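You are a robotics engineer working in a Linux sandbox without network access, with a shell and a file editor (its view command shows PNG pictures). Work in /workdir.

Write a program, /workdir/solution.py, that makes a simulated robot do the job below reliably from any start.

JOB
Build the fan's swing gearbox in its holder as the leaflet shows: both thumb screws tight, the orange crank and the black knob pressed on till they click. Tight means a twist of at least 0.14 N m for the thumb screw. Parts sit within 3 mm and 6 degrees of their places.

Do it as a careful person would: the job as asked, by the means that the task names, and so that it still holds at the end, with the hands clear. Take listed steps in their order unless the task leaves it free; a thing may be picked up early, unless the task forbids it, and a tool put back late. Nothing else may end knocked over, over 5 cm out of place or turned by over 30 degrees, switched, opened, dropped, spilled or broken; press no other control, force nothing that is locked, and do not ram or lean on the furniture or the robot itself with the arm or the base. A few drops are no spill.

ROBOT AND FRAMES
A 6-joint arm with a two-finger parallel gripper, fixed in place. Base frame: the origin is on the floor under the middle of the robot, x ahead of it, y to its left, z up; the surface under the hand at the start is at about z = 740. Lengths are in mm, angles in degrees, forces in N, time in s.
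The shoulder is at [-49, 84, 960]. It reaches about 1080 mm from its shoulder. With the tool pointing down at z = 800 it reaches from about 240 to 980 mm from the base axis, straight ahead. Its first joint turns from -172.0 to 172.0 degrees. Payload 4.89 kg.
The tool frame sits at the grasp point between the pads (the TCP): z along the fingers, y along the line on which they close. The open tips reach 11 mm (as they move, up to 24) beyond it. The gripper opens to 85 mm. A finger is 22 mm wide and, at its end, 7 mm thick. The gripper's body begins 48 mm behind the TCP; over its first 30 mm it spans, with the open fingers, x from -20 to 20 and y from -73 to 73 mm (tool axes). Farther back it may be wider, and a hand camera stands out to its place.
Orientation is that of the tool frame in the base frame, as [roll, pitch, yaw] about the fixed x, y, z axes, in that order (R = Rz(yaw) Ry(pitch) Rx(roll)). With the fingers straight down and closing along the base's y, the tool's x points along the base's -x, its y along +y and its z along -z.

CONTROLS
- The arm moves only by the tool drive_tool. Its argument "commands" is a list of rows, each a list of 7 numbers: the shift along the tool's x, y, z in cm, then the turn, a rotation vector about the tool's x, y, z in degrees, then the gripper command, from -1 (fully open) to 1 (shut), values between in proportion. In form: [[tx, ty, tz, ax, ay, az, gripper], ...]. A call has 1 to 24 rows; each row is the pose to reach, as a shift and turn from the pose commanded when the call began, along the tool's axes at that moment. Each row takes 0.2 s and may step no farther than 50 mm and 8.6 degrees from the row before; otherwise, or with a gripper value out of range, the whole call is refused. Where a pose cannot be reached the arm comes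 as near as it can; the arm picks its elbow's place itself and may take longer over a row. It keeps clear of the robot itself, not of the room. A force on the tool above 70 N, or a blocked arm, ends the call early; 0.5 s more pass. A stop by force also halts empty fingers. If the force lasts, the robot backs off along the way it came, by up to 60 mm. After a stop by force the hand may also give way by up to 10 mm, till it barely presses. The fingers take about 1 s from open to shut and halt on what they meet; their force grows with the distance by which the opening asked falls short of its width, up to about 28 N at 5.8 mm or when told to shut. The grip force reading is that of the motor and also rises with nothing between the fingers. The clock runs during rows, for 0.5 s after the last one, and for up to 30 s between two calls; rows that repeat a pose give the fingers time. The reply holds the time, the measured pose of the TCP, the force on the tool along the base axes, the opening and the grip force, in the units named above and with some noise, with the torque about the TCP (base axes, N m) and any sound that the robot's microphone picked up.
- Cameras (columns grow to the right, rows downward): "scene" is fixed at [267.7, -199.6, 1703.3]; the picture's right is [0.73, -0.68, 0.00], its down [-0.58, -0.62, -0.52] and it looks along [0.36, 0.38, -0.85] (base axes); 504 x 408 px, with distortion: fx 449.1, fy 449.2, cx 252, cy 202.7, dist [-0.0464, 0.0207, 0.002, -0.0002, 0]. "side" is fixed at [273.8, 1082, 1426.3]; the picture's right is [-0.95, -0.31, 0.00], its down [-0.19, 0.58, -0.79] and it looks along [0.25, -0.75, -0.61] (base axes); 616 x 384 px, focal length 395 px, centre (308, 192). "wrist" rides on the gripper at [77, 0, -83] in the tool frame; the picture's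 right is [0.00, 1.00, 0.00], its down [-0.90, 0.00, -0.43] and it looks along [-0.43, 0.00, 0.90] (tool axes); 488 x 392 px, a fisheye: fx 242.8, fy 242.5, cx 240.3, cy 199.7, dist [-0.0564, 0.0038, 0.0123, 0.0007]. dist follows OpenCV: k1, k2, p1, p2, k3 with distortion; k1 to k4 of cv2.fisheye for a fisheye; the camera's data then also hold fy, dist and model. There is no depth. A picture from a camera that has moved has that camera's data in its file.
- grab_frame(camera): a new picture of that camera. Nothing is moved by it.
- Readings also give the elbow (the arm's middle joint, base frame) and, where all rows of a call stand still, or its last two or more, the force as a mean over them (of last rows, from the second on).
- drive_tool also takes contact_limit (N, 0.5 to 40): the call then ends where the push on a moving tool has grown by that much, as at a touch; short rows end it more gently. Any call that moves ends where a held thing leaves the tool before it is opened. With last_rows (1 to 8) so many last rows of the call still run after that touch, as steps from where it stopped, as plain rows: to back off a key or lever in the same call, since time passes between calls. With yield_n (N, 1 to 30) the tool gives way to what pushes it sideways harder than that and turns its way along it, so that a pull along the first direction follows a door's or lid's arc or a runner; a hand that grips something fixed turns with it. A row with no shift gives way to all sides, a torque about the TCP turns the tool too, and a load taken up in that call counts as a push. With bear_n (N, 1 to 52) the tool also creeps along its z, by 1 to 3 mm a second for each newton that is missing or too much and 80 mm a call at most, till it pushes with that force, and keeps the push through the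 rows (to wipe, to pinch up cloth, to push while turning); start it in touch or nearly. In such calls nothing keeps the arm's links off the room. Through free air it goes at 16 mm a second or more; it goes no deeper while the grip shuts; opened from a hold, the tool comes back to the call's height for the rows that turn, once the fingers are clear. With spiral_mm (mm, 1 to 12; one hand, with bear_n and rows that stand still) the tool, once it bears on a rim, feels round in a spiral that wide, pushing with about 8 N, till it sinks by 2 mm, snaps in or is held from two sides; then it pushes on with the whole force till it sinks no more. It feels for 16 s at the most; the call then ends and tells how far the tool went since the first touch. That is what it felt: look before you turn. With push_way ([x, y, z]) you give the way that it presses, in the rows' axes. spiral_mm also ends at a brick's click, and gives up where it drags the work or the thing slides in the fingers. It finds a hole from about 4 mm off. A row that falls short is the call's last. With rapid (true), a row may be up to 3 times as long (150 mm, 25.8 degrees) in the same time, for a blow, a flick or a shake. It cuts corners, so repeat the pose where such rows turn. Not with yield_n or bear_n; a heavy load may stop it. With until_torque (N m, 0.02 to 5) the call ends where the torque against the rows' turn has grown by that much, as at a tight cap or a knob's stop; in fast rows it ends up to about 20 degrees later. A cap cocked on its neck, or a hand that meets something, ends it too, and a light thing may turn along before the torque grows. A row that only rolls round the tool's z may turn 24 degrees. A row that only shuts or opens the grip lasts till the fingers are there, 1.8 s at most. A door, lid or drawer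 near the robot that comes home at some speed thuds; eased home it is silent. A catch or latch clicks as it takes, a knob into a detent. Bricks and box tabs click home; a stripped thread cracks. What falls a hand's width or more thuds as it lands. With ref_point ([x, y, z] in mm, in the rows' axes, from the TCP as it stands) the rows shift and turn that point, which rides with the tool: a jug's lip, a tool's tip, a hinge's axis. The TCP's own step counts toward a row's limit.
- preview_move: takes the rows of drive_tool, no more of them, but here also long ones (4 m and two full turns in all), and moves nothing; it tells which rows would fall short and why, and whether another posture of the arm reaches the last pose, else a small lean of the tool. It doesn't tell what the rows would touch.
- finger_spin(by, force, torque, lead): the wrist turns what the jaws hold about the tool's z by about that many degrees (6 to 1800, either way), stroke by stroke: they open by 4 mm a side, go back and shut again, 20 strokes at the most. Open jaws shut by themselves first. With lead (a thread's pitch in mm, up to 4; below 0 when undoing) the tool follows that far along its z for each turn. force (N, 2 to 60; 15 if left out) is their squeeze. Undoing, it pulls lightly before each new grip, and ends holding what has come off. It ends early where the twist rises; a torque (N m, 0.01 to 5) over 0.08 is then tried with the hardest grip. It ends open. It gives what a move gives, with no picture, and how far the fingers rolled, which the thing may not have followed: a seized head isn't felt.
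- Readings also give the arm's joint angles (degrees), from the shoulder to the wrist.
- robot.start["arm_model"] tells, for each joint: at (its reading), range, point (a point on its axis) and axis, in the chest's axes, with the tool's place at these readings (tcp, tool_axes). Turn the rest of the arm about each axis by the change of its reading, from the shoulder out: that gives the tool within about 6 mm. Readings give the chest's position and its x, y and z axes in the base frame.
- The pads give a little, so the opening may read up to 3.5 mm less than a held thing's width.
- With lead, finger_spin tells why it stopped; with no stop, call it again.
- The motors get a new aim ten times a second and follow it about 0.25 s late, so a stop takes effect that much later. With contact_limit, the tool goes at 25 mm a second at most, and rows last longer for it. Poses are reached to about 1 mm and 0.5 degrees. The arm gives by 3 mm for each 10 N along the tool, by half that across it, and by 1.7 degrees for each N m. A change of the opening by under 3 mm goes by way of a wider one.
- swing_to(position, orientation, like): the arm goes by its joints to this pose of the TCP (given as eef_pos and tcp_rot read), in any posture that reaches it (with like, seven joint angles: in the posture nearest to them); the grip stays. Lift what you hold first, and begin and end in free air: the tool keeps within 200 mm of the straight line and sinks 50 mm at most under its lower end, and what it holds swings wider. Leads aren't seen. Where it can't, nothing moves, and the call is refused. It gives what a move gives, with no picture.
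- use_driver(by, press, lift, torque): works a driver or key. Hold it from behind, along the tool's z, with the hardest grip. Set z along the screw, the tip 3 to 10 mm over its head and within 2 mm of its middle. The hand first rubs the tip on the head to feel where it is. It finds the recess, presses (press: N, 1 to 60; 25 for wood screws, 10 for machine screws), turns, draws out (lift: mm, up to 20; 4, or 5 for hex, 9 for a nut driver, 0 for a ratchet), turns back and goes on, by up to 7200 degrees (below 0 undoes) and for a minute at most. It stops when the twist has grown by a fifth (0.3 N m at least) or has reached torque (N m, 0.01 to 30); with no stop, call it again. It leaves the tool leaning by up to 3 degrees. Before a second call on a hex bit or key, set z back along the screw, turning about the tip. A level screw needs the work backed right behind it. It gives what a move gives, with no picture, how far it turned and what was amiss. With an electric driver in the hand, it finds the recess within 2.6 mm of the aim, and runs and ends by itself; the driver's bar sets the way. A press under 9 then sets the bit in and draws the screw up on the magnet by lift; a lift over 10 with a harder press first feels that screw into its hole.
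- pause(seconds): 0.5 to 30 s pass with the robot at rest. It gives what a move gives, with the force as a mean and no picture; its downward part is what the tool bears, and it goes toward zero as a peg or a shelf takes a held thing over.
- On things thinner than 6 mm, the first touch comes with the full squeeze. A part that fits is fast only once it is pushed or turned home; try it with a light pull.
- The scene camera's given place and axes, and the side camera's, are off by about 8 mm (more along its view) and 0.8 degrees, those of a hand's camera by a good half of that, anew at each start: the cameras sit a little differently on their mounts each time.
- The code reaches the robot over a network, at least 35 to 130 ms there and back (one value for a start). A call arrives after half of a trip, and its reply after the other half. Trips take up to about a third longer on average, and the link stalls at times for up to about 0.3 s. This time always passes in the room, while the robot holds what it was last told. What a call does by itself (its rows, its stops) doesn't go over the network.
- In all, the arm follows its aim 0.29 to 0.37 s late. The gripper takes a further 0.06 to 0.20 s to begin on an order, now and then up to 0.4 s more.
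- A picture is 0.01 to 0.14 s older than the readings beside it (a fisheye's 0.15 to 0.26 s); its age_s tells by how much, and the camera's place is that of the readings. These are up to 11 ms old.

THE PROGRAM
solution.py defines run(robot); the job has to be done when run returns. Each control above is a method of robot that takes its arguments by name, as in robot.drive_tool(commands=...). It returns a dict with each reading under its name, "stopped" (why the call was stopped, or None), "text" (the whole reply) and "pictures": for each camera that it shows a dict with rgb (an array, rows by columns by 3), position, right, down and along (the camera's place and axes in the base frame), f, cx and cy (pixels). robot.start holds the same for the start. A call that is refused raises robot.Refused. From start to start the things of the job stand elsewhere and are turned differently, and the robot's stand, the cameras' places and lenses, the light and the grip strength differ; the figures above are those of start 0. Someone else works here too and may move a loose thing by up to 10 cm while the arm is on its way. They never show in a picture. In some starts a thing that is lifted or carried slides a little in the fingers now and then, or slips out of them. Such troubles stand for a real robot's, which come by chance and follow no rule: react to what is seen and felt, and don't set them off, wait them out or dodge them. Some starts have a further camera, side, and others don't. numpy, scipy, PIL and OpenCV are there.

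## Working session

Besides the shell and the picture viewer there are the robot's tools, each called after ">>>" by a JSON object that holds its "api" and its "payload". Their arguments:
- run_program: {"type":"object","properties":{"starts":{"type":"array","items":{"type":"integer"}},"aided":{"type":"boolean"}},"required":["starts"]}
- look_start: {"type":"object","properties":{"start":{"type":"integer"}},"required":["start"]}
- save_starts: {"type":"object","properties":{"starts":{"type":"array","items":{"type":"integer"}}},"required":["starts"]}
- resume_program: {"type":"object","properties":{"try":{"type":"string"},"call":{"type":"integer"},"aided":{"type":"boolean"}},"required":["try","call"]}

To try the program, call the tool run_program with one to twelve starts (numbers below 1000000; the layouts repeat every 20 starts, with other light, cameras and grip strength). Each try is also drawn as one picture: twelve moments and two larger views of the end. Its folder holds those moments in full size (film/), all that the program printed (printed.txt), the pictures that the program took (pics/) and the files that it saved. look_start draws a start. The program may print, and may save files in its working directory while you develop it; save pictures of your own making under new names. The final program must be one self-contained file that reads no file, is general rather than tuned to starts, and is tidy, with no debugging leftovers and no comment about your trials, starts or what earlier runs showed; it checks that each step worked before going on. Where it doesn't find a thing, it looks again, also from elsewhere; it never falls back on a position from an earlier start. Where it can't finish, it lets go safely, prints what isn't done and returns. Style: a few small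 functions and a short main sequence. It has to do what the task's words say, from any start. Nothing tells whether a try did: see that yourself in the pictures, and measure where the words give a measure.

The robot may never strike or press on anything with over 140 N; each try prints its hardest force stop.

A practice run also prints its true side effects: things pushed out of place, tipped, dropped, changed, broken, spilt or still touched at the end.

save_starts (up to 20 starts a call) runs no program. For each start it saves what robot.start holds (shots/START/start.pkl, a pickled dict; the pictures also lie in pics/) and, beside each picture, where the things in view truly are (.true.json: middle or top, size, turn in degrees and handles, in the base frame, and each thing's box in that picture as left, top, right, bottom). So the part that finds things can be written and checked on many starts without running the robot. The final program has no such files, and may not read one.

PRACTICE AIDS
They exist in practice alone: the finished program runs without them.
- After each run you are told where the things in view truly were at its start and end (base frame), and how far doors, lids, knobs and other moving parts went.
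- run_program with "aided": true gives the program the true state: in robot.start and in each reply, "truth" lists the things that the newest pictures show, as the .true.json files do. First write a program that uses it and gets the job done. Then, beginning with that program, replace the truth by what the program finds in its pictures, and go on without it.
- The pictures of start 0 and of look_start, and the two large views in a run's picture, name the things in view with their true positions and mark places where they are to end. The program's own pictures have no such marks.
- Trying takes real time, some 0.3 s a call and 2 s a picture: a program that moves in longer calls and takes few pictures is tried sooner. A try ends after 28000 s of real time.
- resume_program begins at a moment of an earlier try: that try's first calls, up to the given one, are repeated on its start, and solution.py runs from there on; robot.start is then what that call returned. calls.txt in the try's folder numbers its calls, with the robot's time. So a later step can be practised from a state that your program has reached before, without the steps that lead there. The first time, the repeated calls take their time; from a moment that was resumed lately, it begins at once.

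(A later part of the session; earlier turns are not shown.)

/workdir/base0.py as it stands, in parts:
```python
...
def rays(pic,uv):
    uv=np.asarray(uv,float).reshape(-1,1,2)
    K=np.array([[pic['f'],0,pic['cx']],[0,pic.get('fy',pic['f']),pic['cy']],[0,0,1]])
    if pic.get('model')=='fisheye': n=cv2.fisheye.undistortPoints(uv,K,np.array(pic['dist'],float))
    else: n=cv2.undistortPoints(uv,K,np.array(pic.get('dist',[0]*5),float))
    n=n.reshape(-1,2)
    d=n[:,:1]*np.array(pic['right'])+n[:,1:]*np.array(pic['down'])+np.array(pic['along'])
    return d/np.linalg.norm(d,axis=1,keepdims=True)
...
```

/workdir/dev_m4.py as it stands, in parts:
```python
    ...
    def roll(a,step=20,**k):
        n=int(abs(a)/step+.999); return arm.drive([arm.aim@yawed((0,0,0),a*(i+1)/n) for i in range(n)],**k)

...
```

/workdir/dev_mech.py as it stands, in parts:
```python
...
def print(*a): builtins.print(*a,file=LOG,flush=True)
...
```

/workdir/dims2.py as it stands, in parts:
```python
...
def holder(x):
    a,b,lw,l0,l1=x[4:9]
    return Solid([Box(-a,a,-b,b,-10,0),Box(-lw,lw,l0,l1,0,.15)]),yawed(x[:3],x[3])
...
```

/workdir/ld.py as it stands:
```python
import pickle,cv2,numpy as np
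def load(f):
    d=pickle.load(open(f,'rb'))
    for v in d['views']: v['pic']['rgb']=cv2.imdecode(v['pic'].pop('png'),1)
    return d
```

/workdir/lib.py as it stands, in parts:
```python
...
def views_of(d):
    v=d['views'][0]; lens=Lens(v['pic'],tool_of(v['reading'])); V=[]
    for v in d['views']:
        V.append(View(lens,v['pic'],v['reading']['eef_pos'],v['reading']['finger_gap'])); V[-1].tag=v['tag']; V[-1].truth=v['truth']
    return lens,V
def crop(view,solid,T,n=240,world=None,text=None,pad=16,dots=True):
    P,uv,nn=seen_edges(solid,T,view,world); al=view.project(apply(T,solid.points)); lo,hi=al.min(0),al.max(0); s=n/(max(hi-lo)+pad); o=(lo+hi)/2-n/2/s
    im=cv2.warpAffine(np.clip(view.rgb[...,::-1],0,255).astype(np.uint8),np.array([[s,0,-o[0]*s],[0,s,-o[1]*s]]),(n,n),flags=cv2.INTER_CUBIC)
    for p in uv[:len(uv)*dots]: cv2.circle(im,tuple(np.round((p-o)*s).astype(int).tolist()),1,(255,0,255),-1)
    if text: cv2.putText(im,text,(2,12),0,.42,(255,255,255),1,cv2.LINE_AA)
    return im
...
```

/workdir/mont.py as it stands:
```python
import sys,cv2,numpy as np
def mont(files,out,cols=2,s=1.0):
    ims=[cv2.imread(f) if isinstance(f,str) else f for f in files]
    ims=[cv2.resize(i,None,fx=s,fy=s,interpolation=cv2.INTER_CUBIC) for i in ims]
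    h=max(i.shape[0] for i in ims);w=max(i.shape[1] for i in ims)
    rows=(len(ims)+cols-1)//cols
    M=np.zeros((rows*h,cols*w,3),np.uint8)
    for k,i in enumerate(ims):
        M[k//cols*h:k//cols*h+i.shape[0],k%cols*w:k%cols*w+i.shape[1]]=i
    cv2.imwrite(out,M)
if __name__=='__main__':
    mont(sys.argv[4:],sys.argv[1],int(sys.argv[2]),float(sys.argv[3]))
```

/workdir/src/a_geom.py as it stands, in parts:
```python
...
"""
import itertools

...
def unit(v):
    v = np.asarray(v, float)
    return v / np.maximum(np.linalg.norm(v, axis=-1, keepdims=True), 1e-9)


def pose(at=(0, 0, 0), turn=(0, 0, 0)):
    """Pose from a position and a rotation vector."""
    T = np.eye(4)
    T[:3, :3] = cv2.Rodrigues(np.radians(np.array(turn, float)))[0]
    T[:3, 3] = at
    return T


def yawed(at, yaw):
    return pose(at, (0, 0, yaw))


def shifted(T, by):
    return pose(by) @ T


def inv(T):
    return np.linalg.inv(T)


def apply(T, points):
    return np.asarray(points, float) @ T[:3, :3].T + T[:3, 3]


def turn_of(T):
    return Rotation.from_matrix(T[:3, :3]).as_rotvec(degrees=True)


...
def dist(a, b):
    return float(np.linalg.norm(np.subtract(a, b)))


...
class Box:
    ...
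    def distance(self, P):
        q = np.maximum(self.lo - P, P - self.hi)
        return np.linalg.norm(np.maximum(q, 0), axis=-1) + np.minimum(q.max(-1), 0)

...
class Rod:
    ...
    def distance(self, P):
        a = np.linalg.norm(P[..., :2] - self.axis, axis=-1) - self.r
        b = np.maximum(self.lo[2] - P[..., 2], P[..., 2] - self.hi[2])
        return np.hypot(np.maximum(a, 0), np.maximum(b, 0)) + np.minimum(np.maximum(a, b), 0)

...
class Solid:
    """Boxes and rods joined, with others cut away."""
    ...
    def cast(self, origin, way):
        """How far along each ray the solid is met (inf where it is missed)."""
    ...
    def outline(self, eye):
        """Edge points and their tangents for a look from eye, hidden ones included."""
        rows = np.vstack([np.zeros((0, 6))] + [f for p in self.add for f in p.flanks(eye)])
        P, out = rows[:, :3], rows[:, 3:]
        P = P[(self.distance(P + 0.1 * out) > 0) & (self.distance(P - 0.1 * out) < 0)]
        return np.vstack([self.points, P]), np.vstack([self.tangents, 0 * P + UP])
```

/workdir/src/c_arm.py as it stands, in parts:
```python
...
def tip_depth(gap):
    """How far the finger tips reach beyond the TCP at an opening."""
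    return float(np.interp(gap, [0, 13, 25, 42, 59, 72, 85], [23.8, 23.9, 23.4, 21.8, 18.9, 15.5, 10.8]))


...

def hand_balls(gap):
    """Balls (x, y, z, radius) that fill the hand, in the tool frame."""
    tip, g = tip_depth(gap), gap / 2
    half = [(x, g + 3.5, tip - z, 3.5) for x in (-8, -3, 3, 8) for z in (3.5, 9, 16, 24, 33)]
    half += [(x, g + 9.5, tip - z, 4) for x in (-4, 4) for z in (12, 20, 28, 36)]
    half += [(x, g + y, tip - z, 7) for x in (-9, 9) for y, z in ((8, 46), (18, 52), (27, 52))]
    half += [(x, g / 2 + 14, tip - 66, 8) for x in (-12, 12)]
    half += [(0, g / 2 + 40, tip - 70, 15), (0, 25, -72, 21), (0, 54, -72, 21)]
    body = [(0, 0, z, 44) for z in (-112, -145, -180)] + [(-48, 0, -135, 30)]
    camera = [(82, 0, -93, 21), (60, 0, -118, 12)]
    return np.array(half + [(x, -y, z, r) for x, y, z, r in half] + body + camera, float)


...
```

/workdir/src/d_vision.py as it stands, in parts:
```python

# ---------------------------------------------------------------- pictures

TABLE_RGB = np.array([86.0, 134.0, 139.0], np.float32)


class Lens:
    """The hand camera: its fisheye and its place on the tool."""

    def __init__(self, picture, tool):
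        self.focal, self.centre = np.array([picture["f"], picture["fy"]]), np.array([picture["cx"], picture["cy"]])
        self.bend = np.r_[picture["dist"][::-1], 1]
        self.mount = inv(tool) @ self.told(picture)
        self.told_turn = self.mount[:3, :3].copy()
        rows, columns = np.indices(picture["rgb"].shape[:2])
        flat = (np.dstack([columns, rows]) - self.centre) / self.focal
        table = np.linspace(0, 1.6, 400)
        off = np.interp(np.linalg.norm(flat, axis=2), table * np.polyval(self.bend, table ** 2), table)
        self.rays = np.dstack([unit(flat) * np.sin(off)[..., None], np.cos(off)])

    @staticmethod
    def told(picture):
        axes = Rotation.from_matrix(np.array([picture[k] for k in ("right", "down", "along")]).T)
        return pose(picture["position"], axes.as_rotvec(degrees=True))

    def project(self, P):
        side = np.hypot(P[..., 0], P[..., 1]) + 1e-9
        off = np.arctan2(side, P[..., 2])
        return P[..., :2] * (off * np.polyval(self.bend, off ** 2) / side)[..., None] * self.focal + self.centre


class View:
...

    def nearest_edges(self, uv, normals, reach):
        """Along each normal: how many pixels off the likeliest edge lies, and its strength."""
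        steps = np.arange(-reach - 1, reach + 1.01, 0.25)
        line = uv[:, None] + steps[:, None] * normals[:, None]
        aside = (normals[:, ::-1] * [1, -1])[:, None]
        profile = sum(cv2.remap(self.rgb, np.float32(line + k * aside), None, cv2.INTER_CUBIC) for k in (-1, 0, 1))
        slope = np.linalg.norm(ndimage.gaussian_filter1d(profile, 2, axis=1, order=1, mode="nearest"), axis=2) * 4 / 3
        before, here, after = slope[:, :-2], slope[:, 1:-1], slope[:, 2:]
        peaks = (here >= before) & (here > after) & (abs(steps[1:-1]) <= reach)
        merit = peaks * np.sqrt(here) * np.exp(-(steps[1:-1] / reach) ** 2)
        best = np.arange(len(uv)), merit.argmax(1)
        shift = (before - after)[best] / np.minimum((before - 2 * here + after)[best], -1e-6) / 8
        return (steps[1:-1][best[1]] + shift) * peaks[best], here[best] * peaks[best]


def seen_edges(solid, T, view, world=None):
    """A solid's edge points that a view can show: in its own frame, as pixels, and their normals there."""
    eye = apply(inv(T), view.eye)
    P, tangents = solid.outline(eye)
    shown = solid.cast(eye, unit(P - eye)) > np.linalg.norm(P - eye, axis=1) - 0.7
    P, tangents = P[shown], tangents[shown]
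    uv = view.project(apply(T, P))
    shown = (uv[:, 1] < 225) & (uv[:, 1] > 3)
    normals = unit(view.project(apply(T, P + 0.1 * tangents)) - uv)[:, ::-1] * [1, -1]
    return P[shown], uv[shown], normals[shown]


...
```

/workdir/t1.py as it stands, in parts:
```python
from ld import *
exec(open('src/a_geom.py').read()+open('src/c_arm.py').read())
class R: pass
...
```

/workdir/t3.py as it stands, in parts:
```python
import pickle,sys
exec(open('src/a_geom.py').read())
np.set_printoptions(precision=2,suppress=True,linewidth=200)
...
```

```bash
cd /workdir && python3 - <<'E'
s=open('src/d_vision.py').read()
i=s.index("class Lens:"); j=s.index("    def nearest_edges"); k=s.index("def seen_edges")
head='''

# ---------------------------------------------------------------- pictures

TABLE_RGB = np.array([86.0, 134.0, 139.0], np.float32)
COLOURS = {  # ranges of hue, saturation and brightness
    "table": [((174, 200), (0.24, 0.7), (40, 999))],
    "grey": [((-99, 399), (-1, 0.2), (50, 999))],
    "black": [((-99, 399), (-1, 0.18), (-99, 130)), ((165, 205), (0, 2), (-99, 55))],
    "red": [((-15, 15), (0.33, 2), (30, 999))],
    "orange": [((17, 33), (0.57, 2), (40, 999))],
    "wood": [((21, 36), (0.33, 0.65), (40, 999))],
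    "brass": [((35, 125), (0.24, 2), (20, 999)), ((28, 40), (0.7, 2), (20, 999))],
    "yellow": [((44, 75), (0.38, 2), (40, 999))],
    "green": [((125, 169), (0.35, 2), (5, 999))],
    "blue": [((205, 240), (0.22, 2), (25, 999))],
}


'''
mid='''    def coloured(self, colour, window=np.s_[:, :]):
        """How well each pixel has the colour, from 0 to 1."""
        hsv = cv2.cvtColor(cv2.GaussianBlur(self.rgb[window], (0, 0), 0.6), cv2.COLOR_RGB2HSV)
        hsv[..., 0] = (hsv[..., 0] + 60) % 360 - 60
        inside = [np.minimum(hsv - lo, hi - hsv) / [5, 0.08, 20] for lo, hi in map(np.transpose, COLOURS[colour])]
        return np.float32(np.clip(np.max(np.min(inside, 3), 0) + 0.5, 0, 1))

    def window(self, points, rim=3):
        uv, size = self.project(points), np.array(self.rgb.shape[1::-1])
        lo = np.clip(uv.min(0).astype(int) - rim, 0, size - 2)
        hi = np.clip(uv.max(0).astype(int) + rim + 1, lo + 2, size)
        return np.s_[lo[1]:hi[1], lo[0]:hi[0]]

    def depth(self, things, window=np.s_[:, :]):
        """How far each pixel sees till the hand or one of the things is in the way."""
        depth = np.zeros(self.rgb.shape[:2], np.float32)
        depth[window] = np.where(self.lens.rays[window][..., 2] > 0.47, 1e4, 0)
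        for solid, T in [(hand_solid(round(self.gap, 1)), self.tool)] + [(t.kind.solid, t.pose) for t in things]:
            part = self.window(apply(T, solid.points))
            open_, camera = depth[part] > 0, inv(T) @ self.camera
            if open_.any():
                hits = solid.cast(camera[:3, 3], self.lens.rays[part][open_] @ camera[:3, :3].T)
                depth[part][open_] = np.minimum(depth[part][open_], hits)
        return depth[window]

'''
tail='''class Sight:
    """What a view shows round a place, where other things may hide a part of it."""

    def __init__(self, view, centre, radius, others):
        self.view, self.centre = view, centre
        self.scale = view.lens.focal[0] / dist(centre, view.eye)
        self.window = view.window(centre + radius * unit(list(itertools.product((-1, 0, 1), repeat=3))))
        self.corner = np.array([self.window[1].start, self.window[0].start])
        self.depth = ndimage.minimum_filter(view.depth(others, self.window), 3, mode="constant")
        self.maps = {}

    def index(self, uv):
        u, v = np.moveaxis(np.rint(uv - self.corner).astype(np.int32), -1, 0)
        return np.clip(v, 0, len(self.depth) - 1), np.clip(u, 0, self.depth.shape[1] - 1)

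    def edges(self, solid, T):
        """A solid's edge points that face the camera: in its frame, as pixels, their normals and their distance."""
        eye = apply(inv(T), self.view.eye)
        P, tangents = solid.outline(eye)
        far = np.linalg.norm(P - eye, axis=1)
        shown = solid.cast(eye, unit(P - eye)) > far - 0.7
        uv, ahead = self.view.project(apply(T, [P[shown], (P + 0.1 * tangents)[shown]]))
        return P[shown], uv, unit(ahead - uv)[:, ::-1] * [1, -1], far[shown] - 3

    def evidence(self, colour, grain):
        """Maps from 0 to 1: edges in eight directions, the colour, and its absence."""
        if (colour, grain) not in self.maps:
            blur = max(0.6, grain * self.scale / 2)
            smooth = cv2.GaussianBlur(np.sqrt(self.view.rgb[self.window] + 10), (0, 0), blur)
            down, right = np.gradient(smooth, axis=(0, 1))
            slopes = np.array([np.linalg.norm(right * np.cos(a) + down * np.sin(a), axis=2) for a in np.arange(8) * np.pi / 8])
            slopes = np.maximum(slopes - np.roll(slopes, 4, 0), 0) * np.hypot(blur, 1)
            nearby = ndimage.maximum_filter(slopes.max(0), 2 * int(blur + 1.5) + 1)
            tint = self.view.coloured(colour, self.window)
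            self.maps[colour, grain] = np.float32([*np.minimum(slopes / (0.3 + 0.5 * nearby), 1), tint, 1 - tint])
        return self.maps[colour, grain]

    def likeness(self, kind, T, shifts, grain):
        """How well the picture agrees with the thing at T, for each of the shifts; 1 at best."""
        P, uv, normals, far = self.edges(kind.solid, T)
        layers = np.rint(np.arctan2(normals[:, 1], normals[:, 0]) * 8 / np.pi).astype(int) % 8
        aside = max(1.5, 1.2 * grain * self.scale) * normals[::2]
        beside = np.vstack([uv[::2] + aside, uv[::2] - aside])
        camera = inv(T) @ self.view.camera
        outside = np.isinf(kind.solid.cast(camera[:3, 3], self.view.lens.ray(beside) @ camera[:3, :3].T))
        layers, far = np.r_[layers, 8 + outside], np.r_[far, far[::2], far[::2]]
        group = np.maximum(layers - 7, 0)
        middle = apply(T, kind.solid.middle)
        slide = self.view.project(middle + shifts) - self.view.project(middle)
        where = self.index(np.vstack([uv, beside]) + slide[:, None])
        shown = self.depth[where] > far + (shifts @ unit(middle - self.view.eye))[:, None]
        values = np.where(shown, self.evidence(kind.colour, grain)[(layers, *where)], np.array([0.35, 0.5, 0.8])[group])
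        return (values @ (1 / np.bincount(group)[group]) - 1) / 2


def fit_edges(solid, sights, place, doubt, reaches):
    """Find the x (about 0, give or take doubt) for which the solid at place(x, view) lies on the pictures' edges."""
    x, prior = np.zeros(len(doubt)), np.diag(1 / np.square(doubt))
    for reach in reaches:
        rows = []
        for sight in sights:
            view = sight.view
            P, uv, normals, far = sight.edges(solid, place(x, view))
            moved = [view.project(apply(place(x + e, view), P)) for e in 1e-3 * np.eye(len(x))]
            off, strength = view.nearest_edges(uv, normals, reach)
            rows.append(np.c_[((moved - uv) * normals).sum(2).T * 1e3, off, strength][sight.depth[sight.index(uv)] > far])
        J, (off, strength) = np.vstack(rows)[:, :-2], np.vstack(rows)[:, -2:].T
        step = 0 * x
        for _ in range(6):
            weight = np.clip((strength - 2) / 12, 0, 1) / (1 + ((off - J @ step) / (0.45 * reach)) ** 2) ** 2
            step = np.linalg.solve(J.T @ (J * weight[:, None]) + prior, J.T @ (weight * off) - prior @ x)
        x = x + step
    return x


def calibrate(lens, views, holder):
    """Correct the camera's mount from views of the holder; gives the holder's pose."""
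    def place(x, view):
        return view.camera @ inv(view.camera @ pose(x[:3], x[3:6])) @ holder @ yawed(x[6:9], x[9])

    sights = [Sight(view, holder[:3, 3], 120, []) for view in views]
    x = fit_edges(PLATE, sights, place, [5, 5, 5, 1, 1, 1, 10, 10, 3, 5], (14, 14, 10, 10, 7, 5, 3, 2, 1.5, 1.2, 1))
    lens.mount = lens.mount @ pose(x[:3], x[3:6])
    return holder @ yawed(x[6:9], x[9])


def refine(kind, T, sights, doubt, axes=np.eye(4), pivot=None, reach=2.0):
    """Fit a pose closely; doubt is along and about the given axes. Gives (likeness, pose)."""
    frame = pose(apply(T, kind.solid.middle if pivot is None else pivot), turn_of(axes))

    def place(x, view=None):
        return frame @ pose(x[:3], x[3:]) @ inv(frame) @ T

    reaches = np.geomspace(max(reach * max(s.scale for s in sights), 2), 1.3, 4 + int(reach / 1.5))
    T = place(fit_edges(kind.solid, sights, place, doubt, reaches))
    return float(np.mean([s.likeness(kind, T, np.zeros((1, 3)), 0.8) for s in sights])), T


def grid(*axes):
    return np.stack(np.meshgrid(*axes, indexing="ij"), -1).reshape(-1, len(axes)).astype(float)


def steps(reach, step):
    return np.arange(-int(reach / step), int(reach / step) + 1) * step


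def best_places(kind, sights, poses, shifts, grain):
    """Each pose at the shift that suits it best, the likeliest first."""
    found = []
    for T in poses:
        likeness = np.mean([s.likeness(kind, T, shifts, grain) for s in sights], 0)
        found.append((likeness.max(), shifted(T, shifts[likeness.argmax()])))
    return sorted(found, key=lambda f: -f[0])
'''
body=s[i:j]
body=body.replace('''        flat = (np.dstack([columns, rows]) - self.centre) / self.focal
        table = np.linspace(0, 1.6, 400)
        off = np.interp(np.linalg.norm(flat, axis=2), table * np.polyval(self.bend, table ** 2), table)
        self.rays = np.dstack([unit(flat) * np.sin(off)[..., None], np.cos(off)])
''','''        self.rays = self.ray(np.dstack([columns, rows]))
''').replace('''    def project(self, P):
        side''','''    def ray(self, uv):
        flat, table = (uv - self.centre) / self.focal, np.linspace(0, 2.2, 200)
        off = np.interp(np.linalg.norm(flat, axis=-1, keepdims=True), table * np.polyval(self.bend, table ** 2), table)
        return np.concatenate([unit(flat) * np.sin(off), np.cos(off)], -1)

    def project(self, P):
        side''').replace("off = np.arctan2(side, P[..., 2])","off = np.minimum(np.arctan2(side, P[..., 2]), 2.2)")
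open('src/d_vision.py','w').write(head+body+mid+s[j:k]+tail)

s=open('src/c_arm.py').read()
s=s.replace('''def hand_balls(gap):''','''@functools.lru_cache(None)
def hand_solid(gap):
    """What the camera sees of the hand, in the tool frame."""
    tip, g = tip_depth(gap), gap / 2
    half = [(11, g, g + 7, tip - 38, tip), (7.5, g + 7, g + 13, tip - 45, tip - 6),
            (14, g + 2, g + 34, tip - 60, tip - 40), (19.5, g / 2, g + 16, tip - 75, tip - 42)]
    return Solid([Box(-x, x, *sorted((side * a, side * b)), z0, z1) for x, a, b, z0, z1 in half for side in (-1, 1)]
                 + [Box(-20, 20, -75, 75, -120, -48)])


def hand_balls(gap):''')
open('src/c_arm.py','w').write(s)
s=open('src/a_geom.py').read()
s=s.replace("import itertools","import functools\nimport itertools")
open('src/a_geom.py','w').write(s)
s=open('lib.py').read()
s=s.replace("P,uv,nn=seen_edges(solid,T,view,world);","sg=Sight(view,apply(T,solid.middle),solid.radius+5,world or []); P,uv,nn,far=sg.edges(solid,T); uv=uv[sg.depth[sg.index(uv)]>far];")
open('lib.py','w').write(s)
E
cat > t8.py <<'E'
from lib import *
C=pickle.load(open('cal.pkl','rb'))
d=load('runs/008_start0/data.pkl'); lens,V=views_of(d); lens.mount,H=C[0]; ims=[]
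d=load('runs/006_start0/data.pkl'); l2,V2=views_of(d); l2.mount=lens.mount
for v in [V2[3]]+[v for v in V if v.tag in[('gear case','after'),('worm wheel','pre'),('brass bush','pre'),('large gear','lift')]]:
    t=time.time(); m=v.depth([])<1e4; print(time.time()-t,v.gap)
    im=np.uint8(np.clip(np.sqrt(v.rgb[...,::-1])*19,0,255)); im[m^ndimage.binary_erosion(m)]=(255,0,255); ims.append(im)
mont(ims,'v/a.png',3)
E
python3 t8.py
```

```text
0.07961750030517578 85.2
0.07636499404907227 61.3
0.07730364799499512 28.2
0.071258544921875 28.0
0.07475471496582031 6.2
0.07371973991394043 44.7
```

View /workdir/v/a.png

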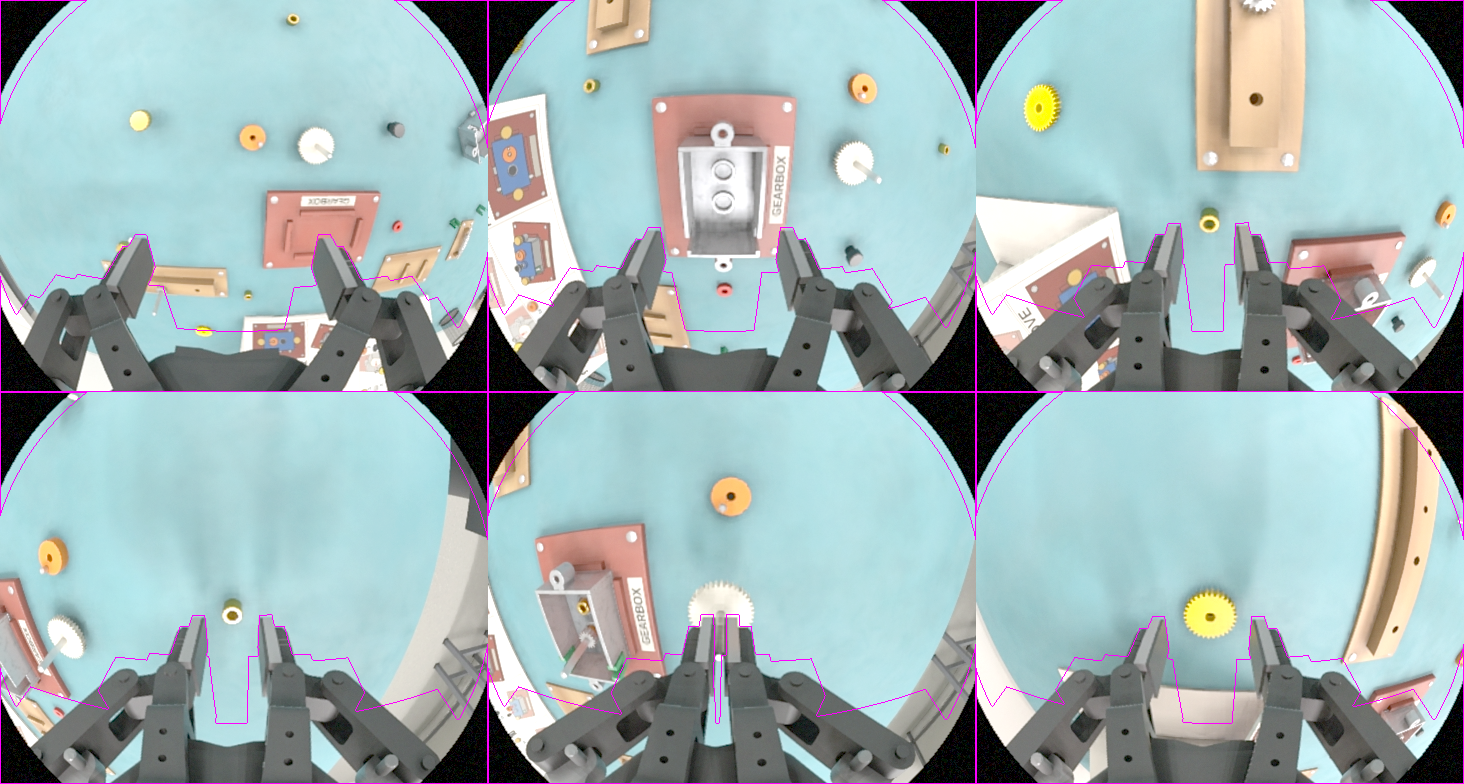

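```bash
cd /workdir && ls && ls src && cat src/a_geom.py src/b_parts.py
```

```text
base0.py
c0.npy
c1.npy
c2.npy
cal.pkl
cal0.py
dev_arm.py
dev_collect.py
dev_head.py
dev_m3.py
dev_m4.py
dev_mech.py
dev_mech2.py
dims.py
dims2.py
ld.py
lib.py
mont.py
persp.py
pics
runs
shots
solution.py
src
start0
t1.py
t2.py
t3.py
t4.py
t5.py
t6.py
t7.py
t8.py
tab.py
v
a_geom.py
b_parts.py
c_arm.py
d_vision.py
"""Build the fan's swing gearbox in its holder, as the leaflet shows.

The hand camera is calibrated on the holder. Every part is then found by its
colour, measured by fitting its shape to the edges in the pictures, checked in
the fingers, seated by feel and checked again in its place.
Lengths are in mm, angles in degrees; a pose is a 4 x 4 matrix.
"""
import functools
import itertools

import cv2
import numpy as np
from scipy import ndimage
from scipy.spatial.transform import Rotation

UP = np.array([0.0, 0.0, 1.0])


class Trouble(Exception):
    """A step did not work."""


# ---------------------------------------------------------------- poses

def unit(v):
    v = np.asarray(v, float)
    return v / np.maximum(np.linalg.norm(v, axis=-1, keepdims=True), 1e-9)


def pose(at=(0, 0, 0), turn=(0, 0, 0)):
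    """Pose from a position and a rotation vector."""
    T = np.eye(4)
    T[:3, :3] = cv2.Rodrigues(np.radians(np.array(turn, float)))[0]
    T[:3, 3] = at
    return T


def yawed(at, yaw):
    return pose(at, (0, 0, yaw))


def shifted(T, by):
    return pose(by) @ T


def inv(T):
    return np.linalg.inv(T)


def apply(T, points):
    return np.asarray(points, float) @ T[:3, :3].T + T[:3, 3]


def turn_of(T):
    return Rotation.from_matrix(T[:3, :3]).as_rotvec(degrees=True)


def bearing(v):
    return float(np.degrees(np.arctan2(v[1], v[0])))


def angle(a, b):
    return float(np.degrees(np.arccos(np.clip(unit(a) @ unit(b), -1, 1))))


def wrap(degrees):
    return (degrees + 180) % 360 - 180


def dist(a, b):
    return float(np.linalg.norm(np.subtract(a, b)))


# ---------------------------------------------------------------- shapes

class Box:
    def __init__(self, x0, x1, y0, y1, z0, z1):
        self.lo, self.hi = np.array([x0, y0, z0], float), np.array([x1, y1, z1], float)

    def distance(self, P):
        q = np.maximum(self.lo - P, P - self.hi)
        return np.linalg.norm(np.maximum(q, 0), axis=-1) + np.minimum(q.max(-1), 0)

    def span(self, origin, way):
        """Where rays enter and leave."""
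        a, b = (self.lo - origin) / way, (self.hi - origin) / way
        return np.minimum(a, b).max(-1), np.maximum(a, b).min(-1)

    def creases(self):
        """Points on the edges, each with the normals of its two faces."""
        for k in range(3):
            i, j = (k + 1) % 3, (k + 2) % 3
            n = int(2.3 * (self.hi[k] - self.lo[k]) ** 0.55)
            for a, b in itertools.product((self.lo, self.hi), repeat=2):
                rows = np.zeros((n, 9))
                rows[:, k] = self.lo[k] + (np.arange(n) + 0.5) / n * (self.hi[k] - self.lo[k])
                rows[:, i], rows[:, j], rows[:, 3 + i], rows[:, 6 + j] = a[i], b[j], 1, 1
                yield rows

    def flanks(self, eye):
        return []


class Rod:
    """A cylinder along z."""

    def __init__(self, r, z0, z1, x=0.0, y=0.0):
        self.r, self.axis = r, np.array([x, y])
        self.lo, self.hi = np.array([x - r, y - r, z0], float), np.array([x + r, y + r, z1], float)

    def distance(self, P):
        a = np.linalg.norm(P[..., :2] - self.axis, axis=-1) - self.r
        b = np.maximum(self.lo[2] - P[..., 2], P[..., 2] - self.hi[2])
        return np.hypot(np.maximum(a, 0), np.maximum(b, 0)) + np.minimum(np.maximum(a, b), 0)

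    def span(self, origin, way):
        o, d = origin[:2] - self.axis, way[:, :2]
        dd = (d * d).sum(1)
        middle = -(d @ o) / dd
        square = middle ** 2 - (o @ o - self.r ** 2) / dd
        half = np.sign(square) * np.sqrt(abs(square))
        a, b = (self.lo[2] - origin[2]) / way[:, 2], (self.hi[2] - origin[2]) / way[:, 2]
        return np.maximum(middle - half, np.minimum(a, b)), np.minimum(middle + half, np.maximum(a, b))

    def creases(self):
        t = np.linspace(0, 2 * np.pi, 4 * int(3.1 * self.r ** 0.6), endpoint=False)
        out = np.c_[np.cos(t), np.sin(t), 0 * t]
        for z in (self.lo[2], self.hi[2]):
            yield np.c_[out * self.r + [*self.axis, z], out, 0 * out + UP]

    def flanks(self, eye):
        """Points on the two side lines as seen from eye, each with its normal."""
        to_eye = eye[:2] - self.axis
        if np.linalg.norm(to_eye) <= self.r:
            return
        n = int(2.3 * (self.hi[2] - self.lo[2]) ** 0.55)
        z = self.lo[2] + (np.arange(n) + 0.5) / n * (self.hi[2] - self.lo[2])
        for side in (-1, 1):
            t = np.arctan2(to_eye[1], to_eye[0]) + side * np.arccos(self.r / np.linalg.norm(to_eye))
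            out = np.tile([np.cos(t), np.sin(t), 0], (n, 1))
            yield np.c_[out[:, :2] * self.r + self.axis, z, out]


class Solid:
    """Boxes and rods joined, with others cut away."""

    def __init__(self, add, cut=()):
        self.add, self.cut = list(add), list(cut)
        self.lo = np.min([p.lo for p in self.add], 0)
        self.hi = np.max([p.hi for p in self.add], 0)
        self.middle = (self.lo + self.hi) / 2
        self.radius = dist(self.lo, self.hi) / 2
        rows = np.vstack([c for p in self.add + self.cut for c in p.creases()])
        P, a, b = rows[:, :3], rows[:, 3:6], rows[:, 6:]
        filled = sum(self.distance(P + 0.1 * (i * a + j * b)) < 0 for i in (-1, 1) for j in (-1, 1))
        self.points, self.tangents = P[filled % 2 == 1], np.cross(a, b)[filled % 2 == 1]

    def distance(self, P):
        d = np.min([p.distance(P) for p in self.add], 0)
        return np.max([d] + [-p.distance(P) for p in self.cut], 0)

    def cast(self, origin, way):
        """How far along each ray the solid is met (inf where it is missed)."""
        way = np.where(abs(way) < 1e-9, 1e-9, way)
        holes = [p.span(origin, way) for p in self.cut]
        first = np.full(len(way), np.inf)
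        for p in self.add:
            t, leave = p.span(origin, way)
            for a, b in holes + holes:
                t = np.where((a <= t + 1e-9) & (t < b), b, t)
            first = np.where((0 < t) & (t < leave - 1e-9), np.minimum(t, first), first)
        return first

    def outline(self, eye):
        """Edge points and their tangents for a look from eye, hidden ones included."""
        rows = np.vstack([np.zeros((0, 6))] + [f for p in self.add for f in p.flanks(eye)])
        P, out = rows[:, :3], rows[:, 3:]
        P = P[(self.distance(P + 0.1 * out) > 0) & (self.distance(P - 0.1 * out) < 0)]
        return np.vstack([self.points, P]), np.vstack([self.tangents, 0 * P + UP])


# ---------------------------------------------------------------- the parts

class Kind:
    """A kind of thing. Its frame has z along its axis and the origin under its foot.

    rests: turns from upright in which it can lie on the table
    twins: turns about its middle that leave it the same; a lathed one may also spin
    pinches: where the fingers can hold it
    seats: its places in the case's frame
    entry: the height over its seat at which it first meets what guides it
    """

    def __init__(self, name, colour, solid, rests=(), twins=(), lathed=False, pinches=(), seats=(), entry=0.0):
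        self.name, self.colour, self.solid, self.lathed = name, colour, solid, lathed
        self.pinches, self.seats, self.entry = pinches, seats, entry
        self.rests = [pose(turn=turn) for turn in [(0, 0, 0), *rests]]
        self.twins = [pose(solid.middle, turn) @ pose(-solid.middle) for turn in [(0, 0, 0), *twins]]


def pinch(width, heights, spread=0.0, at=(0, 0, 0), turn=(0, 0, 0)):
    """A frame whose y is the closing line, the width there, and the patch (x, z) that the pads can touch."""
    patch = itertools.product(np.linspace(-spread, spread, 1 + int(spread)), np.arange(*heights, 0.5) + 0.25)
    return pose(at, turn), width, np.array(list(patch))


def ring(name, colour, outer, height, width, seats, entry, rests=((0, 90, 0),)):
    return Kind(name, colour, Solid([Rod(outer, 0, height)], [Rod(3.2, 0, height)]), rests, [(0, 180, 0)], True,
                [pinch(width, (0, height))], [pose(at) for at in seats], entry)


SPINDLE_X, GEAR_X, WORM_X, LUG_X = -10.0, 16.4, -30.7, 51.3
BOSSES, LUGS = (SPINDLE_X, GEAR_X), (LUG_X, -LUG_X)
HALF_TURN, TOPPLED = [(0, 0, 180)], [(90, 0, 0), (0, 90, 0), (180, 0, 0)]

CASE = Kind("gear case", "grey", Solid(
    [Box(-43, 43, -28, 28, 0, 4), Box(-43, -40.1, -28, 28, 0, 38), Box(40.1, 43, -28, 28, 0, 38),
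     Box(-43, 43, -28, -25.1, 0, 38), Box(-43, 43, 25.1, 28, 0, 38), Box(-6, 6, 28, 34, 0, 6)]
    + [Rod(6.85, 22, 38, x) for x in LUGS] + [Rod(8.9, 4, 9.1, x) for x in BOSSES],
    [Box(-36.85, -24.55, -28, 28, 18, 38)] + [Rod(6, 4, 9.1, x) for x in BOSSES] + [Rod(2.9, 25, 38, x) for x in LUGS]),
    rests=[(90, 0, 0), (-100, 0, 0), (180, 0, 0)], seats=[pose()], entry=6,
    pinches=[pinch(56, (7, 38), 12)] + [pinch(18, (22, 38), at=(x, 0, 0), turn=(0, 0, 90)) for x in (-49.1, 49.1)])
BUSH = ring("brass bush", "brass", 5.85, 11.9, 11.7, [(x, 0, 4) for x in BOSSES], 5.1)
SADDLE = Kind("worm saddle", "green", Solid(
    [Box(-8.5, 8.5, -4, 4, 0, 19.6)],
    [Box(-3.45, 3.45, -4, 4, 4.8, 19.6), Box(5.7, 8.5, -1.9, 1.9, 0, 19.6), Box(-8.5, -5.7, -1.9, 1.9, 0, 19.6)]),
    TOPPLED, HALF_TURN, pinches=[pinch(7.8, (0, 19.6), 8), pinch(17, (0, 19.6), 3.5, turn=(0, 0, 90))],
    seats=[pose((WORM_X, y, 18)) for y in (26.5, -26.5)], entry=20)
SPINDLE = Kind("clutch spindle", "grey", Solid([Rod(3, 1, 61), Rod(2, 0, 1), Rod(7.8, 10.6, 17)]), [(0, 95, 0)],
               lathed=True, pinches=[pinch(6, (20, 60))], seats=[pose((SPINDLE_X, 0, 5.6))], entry=10.4)
GEAR = Kind("large gear", "grey", Solid([Rod(3, 1, 54), Rod(2, 0, 1), Rod(19.5, 11.2, 16)]), [(0, 33, 0), (0, 112, 0)],
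            lathed=True, pinches=[pinch(6, (18, 53))], seats=[pose((GEAR_X, 0, 5.6))], entry=10.4)
SLEEVE = ring("gear sleeve", "grey", 5.95, 15, 11.8, [(GEAR_X, 0, 21.6)], 39)
WHEEL = ring("worm wheel", "yellow", 15.4, 7, 29, [(SPINDLE_X, 0, 22.6)], 45, rests=())
WORM = Kind("worm shaft", "grey", Solid([Rod(3, 0, 74), Rod(5, 15, 59)]), [(0, 90, 0)], [(0, 180, 0)], True,
            [pinch(74, (-2.5, 2.5), 2, (0, 0, 37), (90, 0, 0)), pinch(10, (25, 49))],
            [pose((WORM_X, 37, 25.8), (90, 0, 0))], 15)
COLLAR = ring("clutch collar", "red", 8.9, 6.7, 17.6, [(SPINDLE_X, 0, 29.6)], 38)
COVER = Kind("gearbox cover", "blue", Solid(
    [Box(-43.1, 43.1, -28, 28, 0, 3.5), Box(-LUG_X, LUG_X, -4.5, 4.5, 0, 3.5)]
    + [Rod(6.9, 0, 3.5, x) for x in LUGS] + [Rod(8.9, 3.5, 11.8, x) for x in BOSSES],
    [Rod(3.5, 0, 11.8, x) for x in BOSSES] + [Rod(2.6, 0, 3.5, x) for x in LUGS]),
    [(180, 0, 0)], seats=[pose((0, 0, 38))], entry=29.6,
    pinches=[pinch(56, (0, 3.5), 20), pinch(44, (3.5, 11.8), at=(3.2, 0, 0), turn=(0, 0, 90))]
    + [pinch(17.6, (3.5, 11.8), at=(x, 0, 0), turn=(0, 0, a)) for x in BOSSES for a in (-25, 0, 25)])
SCREW = Kind("thumb screw", "brass", Solid([Rod(1.5, 0, 12.2), Rod(4.7, 12.2, 20.55), Rod(10.6, 20.55, 31)]),
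             [(0, 66, 0), (0, 90, 0), (0, 180, 0)], lathed=True, pinches=[pinch(21.5, (20.5, 31))],
             seats=[pose((x, 0, 33.5)) for x in LUGS], entry=8)
KNOB = Kind("pull knob", "black", Solid([Rod(6.25, 0, 10.6), Rod(9.2, 10.6, 20.5)], [Rod(3.1, 0, 9.5)]),
            [(0, 75, 0), (0, 90, 0), (0, 180, 0)], lathed=True, pinches=[pinch(18.5, (10.6, 20.5))],
            seats=[pose((SPINDLE_X, 0, 58.3))], entry=9.3)
CRANK = Kind("swing crank", "orange", Solid([Rod(12.9, 0, 9.6), Rod(2, 9.6, 17, 9)], [Rod(3.2, 0, 9.6)]), [(0, 199, 0)],
             pinches=[pinch(25.3, (0, 9.6), turn=(0, 0, a)) for a in range(0, 180, 30)],
             seats=[pose((GEAR_X, 0, 50.5))], entry=10)
PARTS = [CASE, BUSH, SADDLE, SPINDLE, GEAR, SLEEVE, WHEEL, WORM, COLLAR, COVER, SCREW, KNOB, CRANK]

PLATE = Solid([Box(-74.8, 74.8, -55.75, 55.75, -10, 0), Box(-35.3, 35.3, -52.3, -40.05, 0, 0.15)])
HOLDER = Kind("holder", "red", Solid(PLATE.add + [
    Box(-36, 36, -35.3, -30, 0, 6), Box(-36, -7.6, 30, 35.3, 0, 6), Box(7.6, 36, 30, 35.3, 0, 6),
    Box(45, 50.4, -22, 22, 0, 6), Box(-50.4, -45, -22, 22, 0, 6)]))
RESTS = [
    Kind("rack", "wood", Solid([Box(-99.7, 99.7, -29.5, 29.5, 0, 5), Box(-82, 82, -12, 12, 5, 19.5)],
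                               [Rod(4, 5, 19.5, -5)]), twins=HALF_TURN),
    Kind("cover rest", "wood", Solid([Box(-74.5, 74.5, -44.7, 44.7, 0, 5)]
                                     + [Box(x - 4, x + 4, -22, 22, 5, 19) for x in (-32.2, 15.4)])),
    Kind("cradle", "wood", Solid([Box(-23.7, 23.7, -46.8, 46.8, 0, 5)] + [Box(-9, 9, y - 3, y + 3, 5, 17.6) for y in (-29, 29)],
                                 [Box(-3.5, 3.5, -40, 40, 13, 17.6)]), twins=HALF_TURN)]
LEAFLET = Kind("leaflet", "grey", Solid([Box(-215, 215, 0, 130, 0, 312)]))
LEAFLET_LEAN = 28
```

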